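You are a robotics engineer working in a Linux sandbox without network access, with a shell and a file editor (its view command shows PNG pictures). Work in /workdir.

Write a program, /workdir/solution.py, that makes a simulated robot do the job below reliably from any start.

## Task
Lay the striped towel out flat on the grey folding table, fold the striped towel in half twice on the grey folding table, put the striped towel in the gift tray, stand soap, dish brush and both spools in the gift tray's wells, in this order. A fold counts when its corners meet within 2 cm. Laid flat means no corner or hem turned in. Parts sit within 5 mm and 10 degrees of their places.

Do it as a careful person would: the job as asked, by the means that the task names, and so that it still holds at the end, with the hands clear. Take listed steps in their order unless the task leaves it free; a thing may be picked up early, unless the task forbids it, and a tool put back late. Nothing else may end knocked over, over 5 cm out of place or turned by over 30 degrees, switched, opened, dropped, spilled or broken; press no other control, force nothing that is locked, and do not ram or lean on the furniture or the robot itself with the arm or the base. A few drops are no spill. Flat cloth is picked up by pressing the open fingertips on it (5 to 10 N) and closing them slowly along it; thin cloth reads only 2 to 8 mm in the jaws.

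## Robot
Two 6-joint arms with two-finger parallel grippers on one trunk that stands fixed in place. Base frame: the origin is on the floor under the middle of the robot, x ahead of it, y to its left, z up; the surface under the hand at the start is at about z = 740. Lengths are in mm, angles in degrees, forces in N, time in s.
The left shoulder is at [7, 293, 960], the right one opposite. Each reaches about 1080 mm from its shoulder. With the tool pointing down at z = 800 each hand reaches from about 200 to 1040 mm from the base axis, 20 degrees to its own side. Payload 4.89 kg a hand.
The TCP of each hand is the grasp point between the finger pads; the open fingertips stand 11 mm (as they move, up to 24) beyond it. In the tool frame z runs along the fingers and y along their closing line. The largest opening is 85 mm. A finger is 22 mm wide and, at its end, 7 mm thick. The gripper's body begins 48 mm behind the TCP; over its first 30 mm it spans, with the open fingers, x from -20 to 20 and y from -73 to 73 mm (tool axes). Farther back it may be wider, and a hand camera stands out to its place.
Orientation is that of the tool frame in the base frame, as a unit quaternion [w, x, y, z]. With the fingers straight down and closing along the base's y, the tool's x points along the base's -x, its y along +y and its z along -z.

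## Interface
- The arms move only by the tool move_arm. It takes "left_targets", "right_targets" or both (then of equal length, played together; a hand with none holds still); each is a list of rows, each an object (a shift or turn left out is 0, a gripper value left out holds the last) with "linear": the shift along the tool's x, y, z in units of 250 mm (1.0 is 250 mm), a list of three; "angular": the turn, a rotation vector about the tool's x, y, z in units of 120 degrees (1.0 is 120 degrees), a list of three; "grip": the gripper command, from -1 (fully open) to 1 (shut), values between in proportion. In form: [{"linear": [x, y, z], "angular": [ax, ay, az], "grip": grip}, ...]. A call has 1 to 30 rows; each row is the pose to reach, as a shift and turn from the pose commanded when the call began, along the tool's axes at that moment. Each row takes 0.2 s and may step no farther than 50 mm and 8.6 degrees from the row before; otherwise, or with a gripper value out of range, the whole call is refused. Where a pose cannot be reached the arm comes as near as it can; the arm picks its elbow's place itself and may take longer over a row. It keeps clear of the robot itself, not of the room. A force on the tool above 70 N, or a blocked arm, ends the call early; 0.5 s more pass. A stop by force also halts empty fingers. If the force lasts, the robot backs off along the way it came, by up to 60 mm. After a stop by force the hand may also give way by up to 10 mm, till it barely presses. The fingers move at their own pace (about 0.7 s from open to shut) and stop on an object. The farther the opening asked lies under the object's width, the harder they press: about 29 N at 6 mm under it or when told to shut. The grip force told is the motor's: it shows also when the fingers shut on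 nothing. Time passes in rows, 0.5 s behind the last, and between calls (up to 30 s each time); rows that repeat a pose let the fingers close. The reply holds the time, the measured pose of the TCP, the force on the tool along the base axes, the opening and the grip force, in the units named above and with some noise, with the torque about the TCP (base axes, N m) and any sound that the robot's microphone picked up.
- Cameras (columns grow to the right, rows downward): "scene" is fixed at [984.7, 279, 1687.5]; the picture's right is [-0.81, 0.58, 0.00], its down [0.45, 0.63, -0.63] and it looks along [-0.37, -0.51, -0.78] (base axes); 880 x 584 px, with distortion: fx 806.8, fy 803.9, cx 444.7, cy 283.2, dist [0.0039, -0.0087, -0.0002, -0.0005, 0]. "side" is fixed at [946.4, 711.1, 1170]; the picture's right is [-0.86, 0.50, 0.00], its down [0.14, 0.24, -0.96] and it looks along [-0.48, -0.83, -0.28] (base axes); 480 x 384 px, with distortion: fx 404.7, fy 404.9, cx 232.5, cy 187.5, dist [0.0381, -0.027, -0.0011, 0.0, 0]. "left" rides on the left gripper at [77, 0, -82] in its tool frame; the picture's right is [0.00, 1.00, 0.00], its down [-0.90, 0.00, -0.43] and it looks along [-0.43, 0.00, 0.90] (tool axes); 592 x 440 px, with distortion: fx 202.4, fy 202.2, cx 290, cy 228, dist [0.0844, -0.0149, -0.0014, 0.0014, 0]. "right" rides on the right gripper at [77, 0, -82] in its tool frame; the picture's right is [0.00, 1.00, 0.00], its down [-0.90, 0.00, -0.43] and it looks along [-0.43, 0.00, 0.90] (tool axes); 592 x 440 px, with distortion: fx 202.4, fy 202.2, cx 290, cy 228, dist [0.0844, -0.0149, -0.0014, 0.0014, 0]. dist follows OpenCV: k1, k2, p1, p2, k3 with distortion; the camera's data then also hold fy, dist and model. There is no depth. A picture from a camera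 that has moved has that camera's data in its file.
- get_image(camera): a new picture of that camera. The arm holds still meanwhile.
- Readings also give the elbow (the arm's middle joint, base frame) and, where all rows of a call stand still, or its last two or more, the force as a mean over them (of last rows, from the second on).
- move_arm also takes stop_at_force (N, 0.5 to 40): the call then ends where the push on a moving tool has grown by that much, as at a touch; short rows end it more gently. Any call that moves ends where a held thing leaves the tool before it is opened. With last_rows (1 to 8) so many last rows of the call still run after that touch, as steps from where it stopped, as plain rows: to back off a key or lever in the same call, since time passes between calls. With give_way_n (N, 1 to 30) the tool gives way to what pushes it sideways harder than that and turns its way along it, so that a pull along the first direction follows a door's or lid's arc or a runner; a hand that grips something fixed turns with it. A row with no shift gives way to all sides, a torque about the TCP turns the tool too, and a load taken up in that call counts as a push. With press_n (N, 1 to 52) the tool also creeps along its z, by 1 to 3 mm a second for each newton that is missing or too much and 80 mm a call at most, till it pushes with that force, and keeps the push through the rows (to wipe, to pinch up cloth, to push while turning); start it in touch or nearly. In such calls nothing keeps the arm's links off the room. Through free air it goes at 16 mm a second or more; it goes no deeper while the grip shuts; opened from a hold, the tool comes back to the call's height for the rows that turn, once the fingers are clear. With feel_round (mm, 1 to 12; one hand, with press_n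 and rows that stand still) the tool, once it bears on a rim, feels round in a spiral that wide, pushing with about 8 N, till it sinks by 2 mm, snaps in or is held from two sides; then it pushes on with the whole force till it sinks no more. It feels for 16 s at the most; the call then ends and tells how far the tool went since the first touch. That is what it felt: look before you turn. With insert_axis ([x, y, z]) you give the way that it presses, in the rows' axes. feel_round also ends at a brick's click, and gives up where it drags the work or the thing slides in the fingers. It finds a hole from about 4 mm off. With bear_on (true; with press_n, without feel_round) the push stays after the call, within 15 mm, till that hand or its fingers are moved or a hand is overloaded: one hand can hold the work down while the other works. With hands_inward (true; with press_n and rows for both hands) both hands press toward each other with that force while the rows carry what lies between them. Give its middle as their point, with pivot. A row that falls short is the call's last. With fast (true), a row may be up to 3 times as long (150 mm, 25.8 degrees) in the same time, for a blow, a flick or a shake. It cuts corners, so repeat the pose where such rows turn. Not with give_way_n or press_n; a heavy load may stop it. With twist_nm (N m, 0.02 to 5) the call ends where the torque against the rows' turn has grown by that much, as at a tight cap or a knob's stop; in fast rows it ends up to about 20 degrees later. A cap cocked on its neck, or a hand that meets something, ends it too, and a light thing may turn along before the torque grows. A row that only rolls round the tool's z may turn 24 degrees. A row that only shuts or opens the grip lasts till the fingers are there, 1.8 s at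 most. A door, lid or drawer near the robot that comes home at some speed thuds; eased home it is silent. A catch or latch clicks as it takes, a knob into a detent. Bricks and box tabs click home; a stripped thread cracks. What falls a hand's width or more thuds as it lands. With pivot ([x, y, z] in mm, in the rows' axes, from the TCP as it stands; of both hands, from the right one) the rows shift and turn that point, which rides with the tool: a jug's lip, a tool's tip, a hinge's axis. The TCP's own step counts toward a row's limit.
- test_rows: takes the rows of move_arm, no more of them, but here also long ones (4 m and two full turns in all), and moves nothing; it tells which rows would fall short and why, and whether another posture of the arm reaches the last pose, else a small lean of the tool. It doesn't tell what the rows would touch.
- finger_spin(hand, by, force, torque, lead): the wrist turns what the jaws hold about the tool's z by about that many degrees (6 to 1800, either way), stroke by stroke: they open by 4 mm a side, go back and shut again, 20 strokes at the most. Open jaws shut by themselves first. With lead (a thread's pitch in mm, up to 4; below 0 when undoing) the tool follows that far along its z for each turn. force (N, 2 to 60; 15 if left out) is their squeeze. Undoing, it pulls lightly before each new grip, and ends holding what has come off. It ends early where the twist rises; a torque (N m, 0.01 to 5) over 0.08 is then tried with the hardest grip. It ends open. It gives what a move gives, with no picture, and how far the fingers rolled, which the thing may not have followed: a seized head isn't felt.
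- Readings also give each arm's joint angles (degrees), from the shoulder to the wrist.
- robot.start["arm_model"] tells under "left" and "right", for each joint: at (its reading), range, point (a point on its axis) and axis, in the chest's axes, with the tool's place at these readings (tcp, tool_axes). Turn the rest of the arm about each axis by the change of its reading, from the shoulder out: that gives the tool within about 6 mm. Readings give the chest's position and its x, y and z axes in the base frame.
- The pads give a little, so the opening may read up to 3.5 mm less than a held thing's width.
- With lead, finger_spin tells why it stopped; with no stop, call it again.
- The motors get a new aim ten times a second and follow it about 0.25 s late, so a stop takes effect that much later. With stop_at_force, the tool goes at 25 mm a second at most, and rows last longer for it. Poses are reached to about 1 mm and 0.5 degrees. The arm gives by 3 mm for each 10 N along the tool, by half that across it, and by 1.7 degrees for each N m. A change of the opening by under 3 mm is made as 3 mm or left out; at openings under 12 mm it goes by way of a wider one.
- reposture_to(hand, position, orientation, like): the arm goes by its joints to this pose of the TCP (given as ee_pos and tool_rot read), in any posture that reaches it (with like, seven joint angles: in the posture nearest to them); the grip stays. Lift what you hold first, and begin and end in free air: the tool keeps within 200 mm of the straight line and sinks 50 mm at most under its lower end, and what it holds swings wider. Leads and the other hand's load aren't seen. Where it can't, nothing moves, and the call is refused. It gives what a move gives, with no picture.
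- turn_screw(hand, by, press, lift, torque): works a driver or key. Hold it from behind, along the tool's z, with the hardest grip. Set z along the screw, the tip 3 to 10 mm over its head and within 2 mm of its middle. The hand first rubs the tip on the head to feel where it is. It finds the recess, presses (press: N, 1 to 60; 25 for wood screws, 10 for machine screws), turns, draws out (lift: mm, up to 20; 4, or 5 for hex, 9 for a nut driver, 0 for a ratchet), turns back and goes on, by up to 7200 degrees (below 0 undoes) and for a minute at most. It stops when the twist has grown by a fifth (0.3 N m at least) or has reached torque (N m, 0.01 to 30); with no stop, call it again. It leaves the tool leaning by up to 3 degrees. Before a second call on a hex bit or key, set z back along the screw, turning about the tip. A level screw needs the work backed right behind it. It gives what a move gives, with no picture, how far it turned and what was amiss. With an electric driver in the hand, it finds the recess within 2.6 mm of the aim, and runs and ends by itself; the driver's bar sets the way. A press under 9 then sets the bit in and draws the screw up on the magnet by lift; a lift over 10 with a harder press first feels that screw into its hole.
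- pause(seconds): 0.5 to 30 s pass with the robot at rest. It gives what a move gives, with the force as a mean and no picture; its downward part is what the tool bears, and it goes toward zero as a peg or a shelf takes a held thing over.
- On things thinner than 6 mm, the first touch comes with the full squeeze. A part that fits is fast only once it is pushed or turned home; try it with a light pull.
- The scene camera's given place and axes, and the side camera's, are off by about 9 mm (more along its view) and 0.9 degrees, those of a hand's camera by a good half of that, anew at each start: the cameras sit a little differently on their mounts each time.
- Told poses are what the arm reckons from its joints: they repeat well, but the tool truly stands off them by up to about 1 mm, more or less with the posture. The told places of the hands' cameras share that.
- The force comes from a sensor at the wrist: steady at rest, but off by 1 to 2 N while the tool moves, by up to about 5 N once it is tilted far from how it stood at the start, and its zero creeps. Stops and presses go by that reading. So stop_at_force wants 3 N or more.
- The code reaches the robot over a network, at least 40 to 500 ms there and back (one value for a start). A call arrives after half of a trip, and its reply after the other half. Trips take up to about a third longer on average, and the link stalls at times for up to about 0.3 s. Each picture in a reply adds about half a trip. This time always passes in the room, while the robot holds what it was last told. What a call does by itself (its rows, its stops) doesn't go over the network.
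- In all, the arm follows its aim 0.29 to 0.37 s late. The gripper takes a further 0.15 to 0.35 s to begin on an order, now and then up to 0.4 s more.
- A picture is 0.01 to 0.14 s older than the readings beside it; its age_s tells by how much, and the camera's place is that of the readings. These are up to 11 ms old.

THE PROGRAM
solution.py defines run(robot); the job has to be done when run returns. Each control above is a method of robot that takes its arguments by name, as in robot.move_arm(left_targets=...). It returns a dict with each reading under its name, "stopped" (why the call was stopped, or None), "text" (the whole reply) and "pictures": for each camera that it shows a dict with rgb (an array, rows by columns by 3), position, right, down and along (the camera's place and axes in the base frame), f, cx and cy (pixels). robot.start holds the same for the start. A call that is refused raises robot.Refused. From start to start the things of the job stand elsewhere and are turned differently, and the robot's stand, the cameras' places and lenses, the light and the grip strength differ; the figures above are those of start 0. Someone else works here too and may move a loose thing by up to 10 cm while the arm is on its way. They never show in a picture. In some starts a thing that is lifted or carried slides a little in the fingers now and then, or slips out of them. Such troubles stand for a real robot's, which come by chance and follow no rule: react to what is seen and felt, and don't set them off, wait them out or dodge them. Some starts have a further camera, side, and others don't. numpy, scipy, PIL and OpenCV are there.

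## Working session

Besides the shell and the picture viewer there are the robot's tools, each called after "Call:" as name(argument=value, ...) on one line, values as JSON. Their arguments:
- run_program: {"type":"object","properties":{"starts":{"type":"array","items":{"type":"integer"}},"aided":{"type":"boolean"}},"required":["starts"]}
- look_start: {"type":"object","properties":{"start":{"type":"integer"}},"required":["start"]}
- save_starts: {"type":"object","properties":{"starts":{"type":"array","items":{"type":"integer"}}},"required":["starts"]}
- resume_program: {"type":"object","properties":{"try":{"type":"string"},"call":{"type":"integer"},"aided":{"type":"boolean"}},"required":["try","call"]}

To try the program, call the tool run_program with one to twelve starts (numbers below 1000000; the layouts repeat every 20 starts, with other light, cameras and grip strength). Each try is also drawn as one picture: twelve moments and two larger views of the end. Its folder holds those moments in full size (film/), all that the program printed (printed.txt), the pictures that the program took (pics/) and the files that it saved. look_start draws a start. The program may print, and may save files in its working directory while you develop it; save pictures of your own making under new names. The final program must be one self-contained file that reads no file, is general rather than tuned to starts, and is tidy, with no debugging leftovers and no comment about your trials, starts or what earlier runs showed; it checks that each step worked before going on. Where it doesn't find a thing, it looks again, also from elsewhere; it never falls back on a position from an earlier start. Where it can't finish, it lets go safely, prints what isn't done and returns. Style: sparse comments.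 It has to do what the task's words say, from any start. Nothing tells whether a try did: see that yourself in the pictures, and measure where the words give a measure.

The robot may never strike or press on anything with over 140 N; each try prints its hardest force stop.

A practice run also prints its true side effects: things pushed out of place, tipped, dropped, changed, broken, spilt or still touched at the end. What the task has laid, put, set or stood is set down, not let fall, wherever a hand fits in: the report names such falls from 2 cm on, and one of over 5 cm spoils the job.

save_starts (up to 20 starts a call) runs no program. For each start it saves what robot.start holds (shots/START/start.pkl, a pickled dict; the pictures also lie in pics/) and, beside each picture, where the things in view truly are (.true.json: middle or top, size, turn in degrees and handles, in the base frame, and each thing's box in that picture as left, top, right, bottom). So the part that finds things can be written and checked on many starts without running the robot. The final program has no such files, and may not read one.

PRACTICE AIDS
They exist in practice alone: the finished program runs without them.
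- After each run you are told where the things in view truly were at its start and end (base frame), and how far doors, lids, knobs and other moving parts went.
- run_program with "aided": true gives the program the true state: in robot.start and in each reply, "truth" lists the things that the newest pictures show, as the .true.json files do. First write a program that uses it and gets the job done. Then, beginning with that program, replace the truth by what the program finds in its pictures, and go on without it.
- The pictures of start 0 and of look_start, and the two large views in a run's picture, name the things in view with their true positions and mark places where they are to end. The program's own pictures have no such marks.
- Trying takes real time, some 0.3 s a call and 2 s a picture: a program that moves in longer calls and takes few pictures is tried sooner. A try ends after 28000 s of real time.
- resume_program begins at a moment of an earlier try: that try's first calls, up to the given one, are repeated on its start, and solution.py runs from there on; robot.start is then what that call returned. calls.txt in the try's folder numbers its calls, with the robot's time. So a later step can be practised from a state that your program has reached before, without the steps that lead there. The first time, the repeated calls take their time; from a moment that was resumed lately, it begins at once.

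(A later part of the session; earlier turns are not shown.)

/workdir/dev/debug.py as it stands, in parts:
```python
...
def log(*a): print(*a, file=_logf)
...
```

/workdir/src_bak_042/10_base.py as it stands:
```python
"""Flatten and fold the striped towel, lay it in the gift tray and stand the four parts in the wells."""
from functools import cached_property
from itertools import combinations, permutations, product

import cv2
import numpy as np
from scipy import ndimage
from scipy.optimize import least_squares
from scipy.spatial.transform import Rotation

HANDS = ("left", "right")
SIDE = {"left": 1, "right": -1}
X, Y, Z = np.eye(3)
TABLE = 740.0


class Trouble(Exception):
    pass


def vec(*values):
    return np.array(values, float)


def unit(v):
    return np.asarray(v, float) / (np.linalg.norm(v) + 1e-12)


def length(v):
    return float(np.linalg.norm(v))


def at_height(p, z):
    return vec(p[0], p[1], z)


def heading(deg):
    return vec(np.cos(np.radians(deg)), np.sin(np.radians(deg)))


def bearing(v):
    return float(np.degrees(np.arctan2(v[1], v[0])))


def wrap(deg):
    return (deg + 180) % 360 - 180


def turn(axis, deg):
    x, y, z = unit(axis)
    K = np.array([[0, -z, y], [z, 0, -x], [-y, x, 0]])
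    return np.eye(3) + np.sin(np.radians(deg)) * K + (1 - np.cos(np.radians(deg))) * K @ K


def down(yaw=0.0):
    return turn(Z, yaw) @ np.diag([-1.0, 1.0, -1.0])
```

```bash
cd /workdir && cat dev/fl.py; python3 dev/fl.py 051 | cut -c1-1100
```

```text
import sys,re,glob,numpy as np
# compact flatten history: true hem lengths and widths at each look
for run in sys.argv[1:]:
  for d in sorted(glob.glob('/workdir/runs/%s*'%run)):
    out=[]
    for l in open(d+'/log.txt'):
        m=re.match(r'TOWEL (\d+)s (\w+) (.*?) ?(\[\[.*\]\]) open ([\d.]+)',l)
        if not m: continue
        t,tag,rest,C,op=m.groups(); C=np.array(eval(C)); L=lambda i,j:int(np.linalg.norm(C[i]-C[j]))
        if tag=='flatten': out.append('\n  %ss A%s(%d,%d|%d,%d)'%(t,rest.split()[1],L(0,1),L(2,3),L(1,2),L(3,0)))
        elif tag=='span': out.append('span'+rest)
        elif tag=='pair': out.append('pair'+('U' if rest.endswith('1') and 'under 1' in rest else '')+('0' if 'side 0' in rest else ''))
        elif tag=='trailing': out.append('hang')
        elif tag=='smooth': out.append('s%d(%d,%d)'%(rest.split('whole')[1].count(',')+1,L(0,1),L(2,3)))
        elif tag=='edges': out.append('edges')
    print(d.split('/')[-1],' '.join(out))
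051_start60 
  37s A0.20(129,179|167,104) hang span360 
  98s A0.47(358,273|191,203) pair span228 
  132s A0.80(232,297|265,233) pair span229 
  169s A0.88(304,304|262,256) pair span242 
  205s A0.90(311,301|264,260) pairU span242 
  233s A0.70(215,317|190,168) pair span243 
  264s A0.89(308,308|264,262) pair span243 
  298s A0.87(303,303|255,263) pairU span244 
  327s A0.71(354,273|183,182) pair span264 
  360s A0.97(375,389|266,233) s2(375,389) s3(363,382) s4(384,374) 
  436s A0.94(388,386|264,247) s4(388,386) s4(395,394) edges
051_start61 
  31s A0.22(130,187|171,162) hang span284 
  95s A0.45(309,325|184,223) pair span246 
  130s A0.82(305,380|133,264) pair span213 
  168s A0.88(379,259|253,261) s3(379,259) pair span285 
  218s A0.99(393,382|246,264) s4(393,382) s4(393,391) edges hang span234 
  421s A0.34(57,53|183,239) hang span211 
  518s A0.48(122,221|220,220) pair span244 
  556s A0.87(361,304|218,179) s2(361,304) pair span286 
  611s A0.95(376,324|248,253) s3(376,324) s4(359,325) s3(373,331) s1(374,313) pair span286 
  716s A0.94(385,329|256,258) s4(385,329) s4(380,338) s4(378,329) pairU span258 
  794s A0.81(391,291|178,203) pair span286 
  830s A0.97(385,379|240,261) s3(385,379) s4(385,381) s4(383,395) s4(384,394) s4(393,392) edges
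051_start62 
  33s A0.23(124,174|133,181) hang span369 
  97s A0.61(357,356|263,203) pair span283 
  132s A0.45(390,205|226,209) hang span298 
  194s A0.45(367,247|65,180) hang span408 
  258s A0.52(375,374|160,202) pair span285 
  295s A0.94(386,388|201,259) s2(386,388) s2(381,364) pair span273 
  362s A0.94(389,385|215,261) s3(389,385) s2(378,389) s3(384,377) pairU span285 
  443s A0.79(337,394|171,166) pair span285 
  479s A1.00(391,394|259,247) s4(391,394) s4(392,390) s4(396,392) edges
051_start64 
  37s A0.27(110,215|172,158) hang span362 
  108s A0.53(375,241|255,245) pair span271 
  153s A0.86(383,392|261,171) s2(383,392) pair span287 
  214s A0.99(386,395|263,258) s4(386,395) s4(394,394) s4(394,394) edges 
  417s A0.28(8,21|21,11) hang span243 
  560s A0.35(19,64|178,222) hang span233 
  669s A0.65(173,339|241,211) pair 
  694s A0.62(160,272|224,202) hang span339 
  774s A0.49(349,277|169,204) hang span286 
  850s A0.83(380,364|170,154) pair span300 
  899s A0.98(386,366|259,232) s3(386,366) s1(380,354) pair span285
051_start65 
  30s A0.19(128,175|164,64) hang span380 
  89s A0.48(345,368|214,160) pair span262 
  125s A0.72(355,312|256,94) pair span287 
  163s A1.00(386,396|265,263) s4(386,396) s4(396,394) edges hang span403 
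  364s A0.46(351,330|194,233) pair 
  384s A0.54(278,324|219,213) pair span285 
  420s A0.40(212,385|232,133) hang span402 
  566s A0.59(288,357|124,256) pair 
  590s A0.24(251,94|150,57) hang span289 
  651s A0.92(371,381|252,147) s3(371,381) pair span286 
  704s A0.98(381,393|262,246) s4(381,393) s4(381,392) s4(392,386) s4(393,393) edges
051_start66 
  37s A0.20(117,197|206,88) hang span348 
  102s A0.49(320,366|207,243) pair span275 
  142s A0.96(388,386|239,263) s4(388,386) s4(389,386) s4(396,393) edges hang span409 
  346s A0.60(373,382|254,180) pair span286 
  383s A1.00(390,394|257,265) s4(390,394) s4(396,395) edges
051_start67 
  41s A0.26(118,158|132,121) hang span298 
  106s A0.51(306,324|58,196) hang span408 
  176s A0.39(292,337|175,195) pair span278 
  216s A0.43(338,187|240,253) hang span345 
  290s A0.38(299,301|167,152) pair span257 
  330s A0.42(353,153|239,246) hang span275 
  407s A0.34(160,305|44,144) hang span362 
  510s A0.41(248,299|184,174) hang span280 
  581s A0.44(182,316|81,203) hang span237 
  655s A0.28(83,237|121,182) hang span386 
  729s A0.53(359,373|182,173) pair span286 
  775s A0.98(355,392|236,262) s3(355,392) s3(326,389) pairU span272 
  853s A0.77(307,388|183,171) pair span288 
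  893s A0.98(367,385|256,234) s2(367,385) s2(364,354) s3(364,375) s4(352,387) s4(388,388) s4(388,389) edges
051_start68 
  33s A0.26(116,159|151,128) hang span322 
  101s A0.65(384,354|178,148) pair span286 
  135s A1.00(392,389|267,259) s4(392,389) s4(392,399) edges hang span393 
  338s A0.60(389,334|241,245) pair span298 
  376s A0.94(392,353|194,263) s2(392,353) s4(377,386) s4(392,389) s4(392,388) edges pair span286 
  575s A0.98(378,388|251,250) s3(378,388) s4(366,391) s4(384,390) s3(383,391) s4(364,393) pairU span286 
  746s A0.83(387,293|172,203) pair span286 
  783s A1.01(390,393|263,254) s4(390,393) s4(392,393) s4(392,393) edges
051_start69 
  35s A0.24(108,210|188,170) 
  61s A0.24(103,182|152,172) 
  89s A0.24(103,184|147,178) hang span349 
  158s A0.50(296,366|197,232) pair span286 
  200s A0.98(381,394|259,257) s4(381,394) s4(392,395) edges hang span398 
  412s A0.60(351,384|259,202) pair span286 
  460s A1.00(386,397|262,264) s4(386,397) s4(395,396) edges
051_start71 
  35s A0.27(118,149|142,85) hang span339 
  102s A0.63(375,368|254,165) pair span285 
  140s A0.99(394,378|261,251) s4(394,378) s4(393,390) edges hang span398 
  358s A0.59(370,364|242,222) pair span300 
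  398s A0.98(393,383|257,250) s4(393,383) s4(393,383) s4(393,388) s4(394,395) edges
051_start74 
  32s A0.26(117,206|198,138) hang span439 
  98s A0.45(358,373|191,173) pair span284 
  135s A0.93(393,379|157,259) s3(393,379) pair span286 
  179s A1.01(396,387|263,264) s4(396,387) s4(394,396) edges hang span365 
  362s A0.46(354,368|200,175) pair span277 
  397s A0.84(275,393|194,263) pair span295 
  433s A0.97(366,394|238,261) s3(366,394)
051_start75 
  34s A0.23(110,131|124,154) hang span304 
  105s A0.51(378,282|205,170) pair span202 
  146s A0.57(267,278|266,40) pair span196 
  186s A0.57(293,279|265,24) pair span201 
  225s A0.57(316,282|265,40) hang span306 
  298s A0.63(368,363|254,82) pair span271 
  343s A0.71(380,383|260,64) pair span271 
  386s A0.98(389,376|243,248) s2(389,376) s2(381,349) pairU span286 
  521s A0.78(346,385|208,170) pair span286 
  594s A0.99(390,385|263,256) s4(390,385) s4(390,391) edges
```

```bash
cd /workdir && python3 - <<'E'
import re,glob,numpy as np
for d in sorted(glob.glob('runs/04[0-4]*')):
    T=open(d+'/log.txt').read()
    if 'stow down' not in T: continue
    ev=[(m.group(1),np.array(eval(m.group(2)),float)) for m in re.finditer(r'TOWEL (?:\d+s )?(.*?) (\[\[.*?\]\])',T)]
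    i=max(k for k,e in enumerate(ev) if e[0].startswith('stow drag'))
    print(d[5:])
    for tag,C in ev[i:i+4]:
        dd=C[:,None]-C
        print('   %-14s'%tag[:14],(C-np.r_[C[:,:2].mean(0),C[:,2].min()]).round().astype(int).tolist(),'xy %.0f 3d %.0f'%(np.linalg.norm(dd[...,:2],axis=2).max(),np.linalg.norm(dd,axis=2).max()))
E
```

```text
044_start40
   stow drag 45 l [[10, -10, 0], [-10, 0, 0], [-2, 6, 4], [0, 4, 3]] xy 22 3d 22
   stow pinched   [[12, -10, 0], [-8, -1, 0], [-4, 7, 5], [0, 4, 4]] xy 23 3d 24
   stow down      [[11, -8, 0], [-5, 0, 0], [-3, 6, 4], [-2, 3, 3]] xy 20 3d 20
   TRAY           [[11, -8, 0], [-5, 0, 0], [-3, 6, 5], [-2, 2, 4]] xy 20 3d 20
044_start46
   stow drag 45 l [[-11, 6, 0], [-2, 4, 2], [13, -5, 0], [1, -6, 11]] xy 26 3d 26
   stow pinched   [[-11, 6, 0], [-1, 4, 3], [13, -4, 1], [-1, -5, 12]] xy 26 3d 26
   stow down      [[9, 1, 0], [-1, 5, 4], [3, -3, 4], [-10, -4, 12]] xy 20 3d 23
   TRAY           [[8, 0, 0], [0, 6, 4], [2, -2, 4], [-10, -4, 11]] xy 19 3d 22
044_start63
   stow drag 45 l [[0, -1, 14], [6, -7, 2], [4, 4, 0], [-10, 4, 1]] xy 19 3d 19
   stow pinched   [[0, 0, 13], [5, -7, 2], [5, 3, 0], [-9, 4, 1]] xy 18 3d 18
   stow down      [[1, -3, 19], [7, -7, 1], [4, 5, 0], [-11, 6, 3]] xy 22 3d 22
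   TRAY           [[-1, -2, 15], [7, -9, 1], [4, 4, 0], [-11, 6, 2]] xy 23 3d 23
044_start73
   stow drag 45 l [[-6, 2, 0], [8, -3, 0], [6, -3, 2], [-8, 5, 12]] xy 17 3d 21
   stow pinched   [[-6, 1, 0], [7, -4, 0], [7, -2, 1], [-8, 4, 13]] xy 17 3d 21
   stow down      [[-9, 6, 0], [7, -4, 0], [8, -3, 1], [-5, 2, 12]] xy 19 3d 19
   TRAY           [[-9, 6, 0], [7, -4, 0], [8, -3, 1], [-5, 2, 12]] xy 19 3d 19
```

```bash
cd /workdir; wc -l src/*.py dev/*.py | tail -60; cat dev/build.sh; cat src/10_base.py src/20_rig.py
```

```text
    26 dev/e4.py
    38 dev/e5.py
    40 dev/e6.py
    18 dev/e7.py
    19 dev/e8.py
    27 dev/e9.py
    10 dev/f1.py
    12 dev/f2.py
    10 dev/f3.py
    24 dev/f4.py
    16 dev/f5.py
    25 dev/f6.py
    13 dev/f7.py
    28 dev/f8.py
    28 dev/fake.py
    16 dev/fl.py
    14 dev/folds.py
    50 dev/kin.py
    20 dev/lays.py
    41 dev/lib.py
    19 dev/lint.py
    14 dev/lv.py
    16 dev/mont.py
     8 dev/notes.py
    20 dev/p1.py
    12 dev/p2.py
    14 dev/p3.py
    19 dev/p4.py
     6 dev/p5.py
    23 dev/p6.py
    13 dev/pz.py
    16 dev/stack.py
    30 dev/t1.py
    21 dev/t10.py
    11 dev/t11.py
     5 dev/t12.py
    10 dev/t13.py
     4 dev/t14.py
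    14 dev/t15.py
    14 dev/t15b.py
    16 dev/t16.py
    13 dev/t17.py
     8 dev/t18.py
    12 dev/t19.py
    16 dev/t2.py
    14 dev/t20.py
    21 dev/t21.py
    15 dev/t22.py
    16 dev/t3.py
    67 dev/t4.py
    18 dev/t5.py
    13 dev/t6.py
    10 dev/t7.py
     6 dev/t8.py
     8 dev/t9.py
     5 dev/tt.py
    18 dev/vis0.py
   125 dev/x2.py
     7 dev/xs.py
  3000 total
#!/bin/sh
cd /workdir; cat src/*.py dev/debug.py "$@" > solution.py; python3 -m py_compile solution.py && wc -l solution.py
python3 dev/lint.py
"""Flatten and fold the striped towel, lay it in the gift tray and stand the four parts in the wells."""
from contextlib import suppress
from functools import cached_property
from itertools import combinations, permutations, product

import cv2
import numpy as np
from scipy import ndimage
from scipy.optimize import least_squares
from scipy.spatial.transform import Rotation

HANDS = ("left", "right")
SIDE = {"left": 1, "right": -1}
X, Y, Z = np.eye(3)
TABLE = 740.0


class Trouble(Exception):
    pass


def vec(*values):
    return np.array(values, float)


def unit(v):
    return np.asarray(v, float) / (np.linalg.norm(v) + 1e-12)


def length(v):
    return float(np.linalg.norm(v))


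def at_height(p, z):
    return vec(p[0], p[1], z)


def heading(deg):
    return vec(np.cos(np.radians(deg)), np.sin(np.radians(deg)))


def bearing(v):
    return float(np.degrees(np.arctan2(v[1], v[0])))


def wrap(deg):
    return (deg + 180) % 360 - 180


def turn(axis, deg):
    x, y, z = unit(axis)
    K = np.array([[0, -z, y], [z, 0, -x], [-y, x, 0]])
    return np.eye(3) + np.sin(np.radians(deg)) * K + (1 - np.cos(np.radians(deg))) * K @ K


def down(yaw=0.0):
    return turn(Z, yaw) @ np.diag([-1.0, 1.0, -1.0])


def pose(p, yaw=0.0, lean=(0, 0), opening=np.nan):
    """TCP, yaw, the way and angle by which the wrist leans off the vertical, and the opening (nan keeps it)."""
    return vec(*p, yaw, lean[0], lean[1], opening)


def moved(base, by=(0, 0, 0), opening=np.nan):
    return vec(*(base[:3] + by), *base[3:6], opening)


def axes_of(p):
    return turn((-p[5], p[4], 0), np.hypot(p[4], p[5])) @ down(p[3])


def tip_reach(opening):
    """How far the fingertips stand beyond the TCP."""
    return np.sqrt(57 ** 2 - (opening / 2 - 5) ** 2) - 32.3


class Arm:
    JOINTS = [0, 1, 3, 4, 5, 6]

    def __init__(self, start, hand):
        model, chest, axes = start["arm_model"][hand], np.array(start["chest position"]), np.array(start["chest axes"])
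        self.zero = np.array(model["at"])[self.JOINTS]
        self.range = np.array(model["range"])[self.JOINTS]
        self.point = chest + np.array(model["point"])[self.JOINTS] @ axes
        self.axis = np.array([unit(a) for a in np.array(model["axis"])[self.JOINTS] @ axes])
        self.tcp = chest + np.array(model["tcp"]) @ axes
        self.tool = (np.array(model["tool_axes"]) @ axes).T

    def forward(self, q):
        R, t, points, axes = np.eye(3), np.zeros(3), [], []
        for p, a, angle in zip(self.point, self.axis, q - self.zero):
            points.append(R @ p + t)
            axes.append(R @ a)
            S = turn(a, angle)
            R, t = R @ S, R @ (p - S @ p) + t
        return R @ self.tcp + t, R @ self.tool, np.array(points), np.array(axes)

    def solve(self, target, q):
        R = axes_of(target)
        for _ in range(25):
            tcp, tool, points, axes = self.forward(q)
            error = np.r_[target[:3] - tcp, 200 * Rotation.from_matrix(R @ tool.T).as_rotvec()]
            if length(error) < 1:
                inside = np.all((q > self.range[:, 0] + 3) & (q < self.range[:, 1] - 3))
                return q if inside and q[2] > 17 and abs(np.sin(np.radians(q[4]))) > 0.25 else None
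            J = np.r_[np.cross(axes, tcp - points).T, 200 * axes.T]
            step = np.degrees(np.linalg.solve(J.T @ J + 20 * np.eye(6), J.T @ error))
            q = q + step * min(1, 23 / np.abs(step).max())

    def spheres(self, q, opening):
        """Spheres (x, y, z, radius) round the arm and hand; the last eight are the fingertips."""
        tcp, tool, (_, shoulder, elbow, wrist1, wrist2, _), _ = self.forward(q)
        out, head, tip = unit(wrist1 - wrist2), tcp - 242 * tool[:, 2], tip_reach(opening)
        links = [(shoulder, elbow - 131 * out, 62), (elbow - 131 * out, elbow + 15 * out, 62), (elbow, wrist1, 48),
                 (wrist1 + 15 * out, wrist2, 46), (wrist2 - 20 * unit(head - wrist2), head, 46)]
        hand = [((0, 0, -265), (0, 0, -100), 44), ((40, 0, -105), (80, 0, -90), 27), ((-45, 0, -105), (-45, 0, -65), 27)]
        hand += [((0, s * 35, -70), (0, s * (opening / 2 + 14), -35), 19) for s in (-1, 1)]
        hand += [((0, s * (opening / 2 + 4), tip - 32), (0, s * (opening / 2 + 1), tip - 10), 11) for s in (-1, 1)]
        links += [(tcp + tool @ a, tcp + tool @ b, r) for a, b, r in hand]
        return np.vstack([np.c_[np.linspace(a, b, n), np.full(n, r)] for a, b, r in links
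                          for n in [2 + int(length(b - a) / r / 0.7)]])


def gap(a, b):
    return (np.linalg.norm(a[:, None, :3] - b[None, :, :3], axis=2) - a[:, None, 3] - b[None, :, 3]).min()


def interpolate(start, legs, pace, angle):
    """Rows of poses along straight legs; each leg maps hands to poses."""
    rows, now = [], dict(start)
    for leg in legs:
        goal = {h: np.where(np.isnan(leg[h]), now[h], leg[h]) if h in leg else now[h] for h in HANDS}
        steps = max(max(length(d[:3]) / pace, length(d[3:6]) / angle) for d in (goal[h] - now[h] for h in HANDS))
        n = max(1, int(np.ceil(steps - 1e-3)))
        rows += [{h: np.r_[now[h][:6] + i / n * (goal[h] - now[h])[:6], goal[h][6]] for h in HANDS} for i in range(1, n + 1)]
        now = goal
    return rows


class Rig:
    """Moves the hands by absolute poses, plans clear ways and takes pictures."""

    HOME = {"left": pose((400, 420, 1020)), "right": pose((400, -330, 1020))}

    def __init__(self, robot):
        self.robot, self.state = robot, robot.start
        self.arms = {h: Arm(robot.start, h) for h in HANDS}
        self.mounts = {h: np.zeros(6) for h in HANDS}
        self.aim, self.sunk = {}, {h: 0.0 for h in HANDS}
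        for h in HANDS:
            self.aim[h] = pose((0, 0, 0), opening=self.width(h) if self.width(h) > 12 else 0)
            self.sync(h)
        self.back = np.inf
        self.wall = min((s[:, 1] - s[:, 3]).min() for s in [self.arms["right"].spheres(self.joints("right"), 85)]) - 20

    def at(self, hand):
        return np.array(self.state[hand + "_ee_pos"], float)

    def axes(self, hand):
        return Rotation.from_quat(np.roll(self.state[hand + "_tool_rot"], -1)).as_matrix()

    def width(self, hand):
        return self.state[hand + "_gripper_width"]

    def force(self, hand):
        return np.array(self.state[hand + "_force"], float)

    def joints(self, hand):
        return np.array(self.state[hand + "_joint angles"], float)[Arm.JOINTS]

    def commanded(self, hand):
        return self.at(hand) + self.sunk[hand] * self.axes(hand)[:, 2]

    def sync(self, hand):
        R, old = self.axes(hand), self.aim[hand]
        lean = -unit(R[:2, 2]) * np.degrees(np.arccos(np.clip(-R[2, 2], -1, 1)))
        yaw = bearing((turn((lean[1], -lean[0], 0), length(lean)) @ R)[:, 1]) - 90
        self.aim[hand] = pose(self.commanded(hand), old[3] + wrap(yaw - old[3]), lean, old[6])

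    def move(self, *legs, pace=45.0, hold=0, **options):
        """Runs the legs; returns why the robot stopped early, if it did."""
        hands = [h for h in HANDS if any(h in leg for leg in legs)]
        rows = interpolate(self.aim, legs, pace, 7.5)
        rows += rows[-1:] * hold
        for chunk in np.array_split(rows, -(-len(rows) // 30)):
            targets = {}
            for h in hands:
                p, R = self.commanded(h), self.axes(h)
                targets[h + "_targets"] = [
                    {"linear": (R.T @ (row[h][:3] - p) / 250).tolist(),
                     "angular": (np.degrees(Rotation.from_matrix(R.T @ axes_of(row[h])).as_rotvec()) / 120).tolist(),
                     "grip": float(np.clip(1 - row[h][6] / 42.5, -1, 1))} for row in chunk]
            self.state = self.robot.move_arm(**targets, **options)
            stopped = self.state["stopped"]
            for h in hands:
                slack = 18 if self.sunk[h] else 8
                self.aim[h], self.sunk[h] = chunk[-1][h], 0.3 * options.get("press_n", 0)
                off = length(self.at(h) - self.aim[h][:3]) > slack or np.trace(self.axes(h).T @ axes_of(self.aim[h])) < 2.995
                if off or stopped or "press_n" in options:
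                    self.sync(h)
                if off and not stopped and "press_n" not in options:
                    stopped = "fell short"
            if stopped:
                return stopped

    def must(self, *legs, **options):
        stopped = self.move(*legs, **options)
        if stopped:
            raise Trouble(f"a move ended early ({stopped})")

    def grip(self, **openings):
        self.move({h: moved(self.aim[h], opening=w) for h, w in openings.items()})

    def clearance(self, *legs, things=None, enough=-np.inf, skip=0):
        """The least room along the legs, leaving out the first `skip` of them; -inf if out of reach."""
        q, now, least = {h: self.joints(h) for h in HANDS}, self.aim, np.inf
        bodies = {h: self.arms[h].spheres(q[h], now[h][6]) for h in HANDS}
        for k, leg in enumerate(legs):
            rows = interpolate(now, [leg], *((250, 50) if k < skip else (50, 16)))
            for row in rows:
                for h in leg:
                    q[h] = self.arms[h].solve(row[h], q[h])
                    if q[h] is None:
                        return -np.inf
                    if k >= skip or row is rows[-1]:
                        bodies[h] = self.arms[h].spheres(q[h], row[h][6])
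                if k >= skip or (row is rows[-1] and k == skip - 1):
                    both = np.vstack([bodies[h] for h in leg])
                    least = min(least, gap(*bodies.values()), (both[:, 1] - both[:, 3]).min() - self.wall, self.back - (both[:, 0] + both[:, 3]).max(),
                                *((bodies[h][:-8, 2] - bodies[h][:-8, 3]).min() - TABLE + 8 for h in leg),
                                np.inf if things is None else gap(both, things) + 8)
                    if least < enough:
                        return least
            now = rows[-1]
        return least

    def travel(self, floor=TABLE + 130, **goals):
        """Takes hands to poses by a way that is clear, over the height `floor`; the other hand makes room if need be."""
        def raised(p, back=0):
            return moved(p, vec(-back, 0, max(0, floor - p[2])))

        ends = {h: np.r_[raised(p)[:6], p[6]] for h, p in goals.items()}
        low = [h for h in HANDS if self.aim[h][2] < floor - 5]
        rises = [{h: raised(self.aim[h], back) for h in low} for back in (0, 50)]
        rises.append({**self.HOME, **rises[0]})
        singles = [{h: p} for h, p in ends.items()]
        away = {h: self.HOME[h] for h in HANDS if h not in goals}
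        routes = [[ends], singles, singles[::-1], [{**away, **ends}], [away, ends], [self.HOME, ends],
                  *([{h: self.HOME[h]}, self.HOME, *order] for h in HANDS for order in (singles, singles[::-1]))]
        sink = {h: p for h, p in goals.items() if p[2] < floor}
        for rise, need, route in product(rises, (25, 8, 0), routes):
            legs = [leg for leg in (rise, *route, sink) if leg]
            if self.clearance(*legs, enough=need, skip=bool(rise)) >= need:
                return self.must(*legs)
        raise Trouble("no clear way for the hands")

    def retreat(self):
        """Lifts both hands and takes them home, by the joints if no straight way is clear."""
        try:
            self.travel(**self.HOME)
        except Trouble:
            for h in sorted(HANDS, key=lambda h: -self.at(h)[2]):
                self.move({h: moved(self.aim[h], Z * max(0, TABLE + 160 - self.aim[h][2]))})
                with suppress(self.robot.Refused):
                    self.state = self.robot.reposture_to(hand=h, position=self.HOME[h][:3].tolist(), orientation=[0.0, 0.0, 1.0, 0.0],
                                                         like=list(self.robot.start[h + "_joint angles"]))
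                    self.aim[h][3], self.sunk[h] = 0, 0.0
                    self.sync(h)

    def view_pose(self, hand, target, distance, yaw=0.0, lean=(0, 0)):
        """A pose from which the target shows in the part of the picture that the fingers leave free."""
        R = axes_of(pose(target, yaw, lean))
        return pose(target - R @ (distance * unit((-0.15, 0, 1)) + vec(77, 0, -82)), yaw, lean, 85)

    def look(self, hand):
        return View(self.robot.get_image(camera=hand)["pictures"][hand], hand, self.mounts, self.width(hand))

    def look_at(self, target, options):
        """A view of the target by the first of the options (hand, distance, yaw, lean) that has room."""
        for hand, *how in options:
            goal, other = self.view_pose(hand, target, *how), HANDS[hand == "left"]
            if self.clearance({hand: goal, other: self.HOME[other]}, skip=1) > 15:
                self.travel(**{hand: goal})
                return self.look(hand)
```

```bash
cd /workdir; cat src/50_towel.py
```

```text
LONG, WIDE = 392.0, 263.0
BANDS = [(0, 9)] + [(a + 63.4 * k, b + 63.4 * k) for k in range(4) for a, b in ((23, 32), (40.5, 44.5))] + [(254.5, 263)]


def stripes(v):
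    """How blue the towel is at v mm from the hem that has the wide stripe next to it."""
    return sum(np.clip(0.5 + np.minimum(v - a, b - v) / 3, 0, 1) for a, b in BANDS)


def disc(radius):
    return cv2.getStructuringElement(cv2.MORPH_ELLIPSE, (2 * int(radius) + 1,) * 2)


class Corner:
    """A corner of the towel: `along` runs down its hem, `inward` across the stripes; `hem` tells the two hems apart."""

    def __init__(self, xy, along, inward, hem=None, score=0.0):
        self.xy, self.along, self.inward, self.hem, self.score = xy, along, inward, hem, score
        self.whole = False

    def at(self, u, v):
        return self.xy + np.multiply.outer(u, self.along) + np.multiply.outer(v, self.inward)


class Cloth:
    """The towel as the views show it from above."""

    def __init__(self, views, centre, half, keep_out=None, step=1.5, level=TABLE + 2):
        self.grid = grid = Grid(centre, half, step)
        points = grid.points(level)
        colour, detail, best = np.zeros((*grid.shape, 3), np.float32), np.zeros(grid.shape), np.zeros(grid.shape)
        for view in views:
            values, seen = view.sample(view.log, points)
            seen = cv2.erode(np.uint8(seen), disc(7 / step)) > 0
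            if seen.any():
                cool = values[seen][:, 2] - values[seen][:, 0]
                values -= np.median(values[seen][cool > np.percentile(cool, 75) - 0.25], axis=0)
                grey = values[..., :2].mean(2)
                fine = cv2.GaussianBlur(np.abs(cv2.GaussianBlur(grey, (0, 0), 0.9 / step) - cv2.GaussianBlur(grey, (0, 0), 2.2 / step)), (0, 0), 2 / step)
                nearness = seen / np.linalg.norm(points - view.pose()[0], axis=2)
                better = nearness > best
                colour[better], best[better] = values[better], nearness[better]
                detail[better] = fine[better] / (np.percentile(fine[seen], 25) + 1e-3)
        self.seen, self.colour = best > 0, colour
        usable = self.seen if keep_out is None else self.seen & ~keep_out(points)
        tint = cv2.GaussianBlur(colour[..., 2] - colour[..., 0], (0, 0), 0.8 / step)
        ground = cv2.blur(cv2.morphologyEx(np.maximum(tint, -0.1), cv2.MORPH_OPEN, disc(12 / step)), (9, 9))
        blue = (tint - np.minimum(ground, 0.2)) * (colour[..., 2] > -1.3)
        full = np.clip(0.8 * cv2.dilate(blue, disc(15 / step)), 0.3, 0.9)
        blue = np.clip((blue - 0.06) / (full - 0.06), 0, 1) * usable
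        lines = cv2.morphologyEx(np.uint8(blue > 0.55), cv2.MORPH_OPEN, np.ones((2, 2)))
        lines &= np.uint8(ndimage.binary_dilation(cv2.erode(lines, disc(14 / step)), iterations=int(30 / step)) == 0)
        labels, count = ndimage.label(cv2.dilate(lines, disc(30 / step)))
        near = labels == 1 + np.argmax(ndimage.sum(lines, labels, range(1, count + 1))) if count else labels > 0
        self.blue, self.lines = blue * near, lines * near
        wood = cv2.morphologyEx(np.uint8(tint < -0.4), cv2.MORPH_OPEN, disc(8 / step))
        outline = (detail > 3.5) & (cv2.dilate(np.uint8(near), disc(22 / step)) > cv2.dilate(wood, disc(12 / step))) & usable
        body = ndimage.binary_fill_holes(cv2.morphologyEx(np.uint8(outline), cv2.MORPH_CLOSE, disc(6 / step)))
        body = cv2.dilate(cv2.erode(np.uint8(body), disc(12 / step)), disc(6 / step))
        labels, _ = ndimage.label(body | cv2.morphologyEx(self.lines, cv2.MORPH_CLOSE, disc(9 / step)))
        self.mask = ndimage.binary_fill_holes(np.isin(labels, labels[self.lines > 0]))
        self.points = grid.xy(np.argwhere(self.mask))
        self.area = cv2.morphologyEx(np.uint8(self.mask), cv2.MORPH_CLOSE, disc(29 / step), borderValue=0).sum() * step ** 2
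        rim = cv2.dilate(np.uint8(self.mask), disc(6 / step)) > 0
        self.whole = self.area > 4000 and self.seen[rim].all() and not (rim[[0, -1]].any() or rim[:, [0, -1]].any())

    def value(self, image, xy):
        return ndimage.map_coordinates(np.float32(image), np.moveaxis(self.grid.cell(xy), -1, 0), order=1)

    def corners(self):
        """Corners that lie open, best first, found by the pattern of stripe ends."""
        def pattern(u, v, hem):
            return np.clip(0.5 + u / 3, 0, 1) * stripes(WIDE - v if hem else v)

        def likeness(x, hem, flip):
            corner = Corner(x[:2], x[4] * heading(x[2]), x[5] * flip * heading(x[2] + 90 + x[3]), hem)
            return corner, self.value(smooth, corner.at(u, v)).ravel()

        if not self.lines.any():
            return []
        rows, columns = (slice(max(i.min() - 12, 0), i.max() + 12, 2) for i in np.nonzero(self.lines))
        smooth = cv2.GaussianBlur(np.float32(self.blue), (0, 0), 1 / self.grid.step)
        coarse = cv2.GaussianBlur(smooth, (0, 0), 1.5 / self.grid.step)[rows, columns]
        cells = np.moveaxis(np.indices((49, 49)) - 24, 0, -1) * 2 * self.grid.step
        seeds = []
        for flip, angle in product((1, -1), range(0, 360, 10)):
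            u, v = cells @ heading(angle), cells @ heading(angle + 90) * flip
            inside = np.float32((u > -14) & (u < 34) & (v > -14) & (v < 54))
            total, square = (cv2.filter2D(m, -1, inside, borderType=cv2.BORDER_CONSTANT) for m in (coarse, coarse ** 2))
            spread = np.sqrt(np.maximum(square - total ** 2 / inside.sum(), 0) + 3)
            for hem in (0, 1):
                kernel = pattern(u, v, hem) * inside
                kernel = np.float32(unit(kernel - kernel.sum() / inside.sum() * inside))
                score = cv2.filter2D(coarse, -1, kernel, borderType=cv2.BORDER_CONSTANT) / spread
                for i, j in np.argwhere((score == cv2.dilate(score, np.ones((9, 9)))) & (score > 0.5)):
                    seeds.append((score[i, j], self.grid.xy((rows.start + 2 * i, columns.start + 2 * j)), angle, hem, flip))
        u, v = np.meshgrid(np.arange(-14, 34, 2.0), np.arange(-14, 54, 1.5))
        found, tried = [], []
        for _, xy, angle, hem, flip in sorted(seeds, key=lambda s: -s[0]):
            if len(tried) < 40 and not any(length(xy - t[0]) < 14 and abs(wrap(angle - t[1])) < 25 and t[2:] == (hem, flip) for t in tried):
                tried.append((xy, angle, hem, flip))
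                wanted = pattern(u, v, hem).ravel()
                x = least_squares(lambda x: np.r_[likeness(np.r_[x[:4], 1, x[4]], hem, flip)[1] - wanted, x[3] / 15, (x[4] - 1) * 12],
                                  vec(*xy, angle, 0, 1), x_scale=(1, 1, 2, 2, 0.02), diff_step=None, max_nfev=12).x
                corner, seen = likeness(np.r_[x[:4], 1, x[4]], hem, flip)
                beyond = self.value(self.mask, corner.at(u, v)[(u < -7) | (v < -7)]).mean()
                corner.score = unit(seen - seen.mean()) @ unit(wanted - wanted.mean()) - abs(x[3]) / 300 - 0.08 * beyond
                corner.whole = corner.score > 0.88 and self.value(self.blue, corner.at(*np.mgrid[2:9, 2:7])).mean() > 0.7
                corner.inward = unit(corner.inward)
                found.append(corner)
        found.sort(key=lambda c: -c.score)
        return [c for i, c in enumerate(found) if all(length(c.xy - d.xy) > 25 for d in found[:i])]

    def hem_end(self, corner):
        """Follows the hem from a corner; gives the place where it ends and how long it was."""
        p, angle, trail = corner.at(12, 4.5), bearing(corner.along), []
        side = np.sign(corner.along[0] * corner.inward[1] - corner.along[1] * corner.inward[0])
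        ahead, turns = np.arange(4, 17, 3)[:, None], np.arange(-24, 25, 4)
        while len(trail) < (LONG - 12) / 6:
            fits = []
            for t in turns:
                line, across = p + ahead * heading(angle + t), heading(angle + t + 90)
                middle = np.mean([self.value(self.blue, line + k * across) for k in (-2, 0, 2)])
                fits.append((middle - 0.25 * self.value(self.blue, line + 10 * side * across).mean() - abs(t) / 250, t, middle))
            _, t, middle = max(fits)
            if middle < 0.35:
                break
            p, angle = p + 6 * heading(angle + t), angle + 0.6 * t
            trail.append(p)
        if len(trail) < 10:
            return None, 0
        along = unit(trail[-10] - trail[-2])
        inward = side * vec(along[1], -along[0])
        return Corner(trail[-1] - 4.5 * inward - 6 * along, along, inward, corner.hem), 18 + 6 * len(trail)

    def tips(self):
        """The points of the outline that stick out, the sharpest first."""
        mask = np.float32(self.mask)
        around = disc(45 / self.grid.step).astype(np.float32)
        crowd = cv2.filter2D(mask, -1, around / around.sum(), borderType=cv2.BORDER_CONSTANT)
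        edge = np.argwhere(self.mask & (cv2.erode(np.uint8(self.mask), disc(1)) == 0))
        xy, blue = self.grid.xy(edge), cv2.dilate(self.lines, disc(5 / self.grid.step))
        far = np.linalg.norm(xy - self.points.mean(0), axis=1)
        tips = []
        for i in np.argsort(crowd[tuple(edge.T)] - 0.25 * far / far.max() - 0.05 * blue[tuple(edge.T)]):
            if len(tips) < 6 and all(length(xy[i] - t) > 70 for t in tips):
                tips.append(xy[i])
        return tips

    def spot(self, tip, opening, way=None):
        """The place and closing line nearest the tip at which both fingertips come down on cloth."""
        near = self.points[np.linalg.norm(self.points - tip, axis=1) < 75][::3]
        best = (np.inf, None, None)
        for angle in range(0, 180, 15) if len(near) else ():
            d, across = heading(angle), heading(angle + 90)
            pads = [np.mean([self.value(self.mask, near + s * (opening / 2 + 8) * d + k * across) for k in (-9, -4, 0, 4, 9)], axis=0) for s in (-1, 1)]
            cost = np.linalg.norm(near - tip, axis=1) + 60 * (1 - np.minimum(*pads)) + 1000 * (np.minimum(*pads) < 0.55)
            cost += 0 if way is None else 30 * (1 - abs(d @ way))
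            if cost.min() < min(best[0], 1000):
                best = cost.min(), near[cost.argmin()], d if way is None or d @ way > 0 else -d
        return best[1:]

    def sheet(self):
        """Where the four corners belong, a hem's pair first, if the towel lies nearly open with its stripes along y."""
        if self.area < 0.86 * LONG * WIDE:
            return None
        pack = Pack(self)
        u = (pack.low[0] + pack.high[0]) / 2
        near, far = np.median([pack.extent(1, u + k) for k in (-120, -60, 0, 60, 120)], axis=0)
        if abs(pack.high[0] - pack.low[0] - LONG) < 40 and abs(far - near - WIDE) < 25 and abs(pack.along[0]) < 0.35:
            return pack.at(u + LONG / 2 * vec(-1, 1, 1, -1), (near + far) / 2 + WIDE / 2 * vec(1, 1, -1, -1))


class Pack:
    """The folded towel, measured along its stripes (u, which grows with y) and across them (v, which grows with x)."""

    def __init__(self, cloth):
        def sharpness(angle):
            counts = np.bincount(np.int32(xy @ heading(angle - 90) + 2000))
            return (ndimage.gaussian_filter1d(np.float32(counts), 1.5) ** 2).sum()

        self.cloth, xy = cloth, cloth.grid.xy(np.argwhere(cloth.lines))
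        angle = max(range(0, 180, 2), key=sharpness)
        angle = max(angle + np.arange(-2, 2, 0.25), key=sharpness)
        self.along, self.across = heading(angle), heading(angle - 90)
        self.uv = np.c_[xy @ self.along, xy @ self.across]
        self.low, self.high = np.percentile(self.uv, (0.3, 99.7), axis=0)
        self.size, self.middle = self.high - self.low, self.at(*(self.low + self.high) / 2)

    def at(self, u, v):
        return np.multiply.outer(u, self.along) + np.multiply.outer(v, self.across)

    def extent(self, axis, at, half=12):
        """The outermost blue along an axis, in the strip at a place on the other axis."""
        strip = self.uv[np.abs(self.uv[:, 1 - axis] - at) < half, axis]
        return np.percentile(strip, (0.5, 99.5)) if len(strip) else vec(0, 0)

    def hem(self, u, reach, beyond=5):
        """Where the top layer's far hem lies in the strip at u, told by its stripes up to `reach` from it, and how well they fit."""
        v = np.arange(self.high[1] - reach - 40, self.high[1] + beyond, 0.5)
        profile = self.cloth.value(self.cloth.blue, self.at(u + np.arange(-12, 13, 2.0)[:, None] + 0 * v, v)).mean(0)
        fits = []
        for hem, flip in product(self.high[1] + np.arange(-40, beyond, 0.5), (0, 1)):
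            inside = (hem - v > 2) & (hem - v < reach)
            wanted, seen = stripes(np.abs(flip * WIDE - (hem - v[inside]))), profile[inside]
            fits.append((unit(seen - seen.mean()) @ unit(wanted - wanted.mean()), hem))
        return max(fits)[::-1]
```

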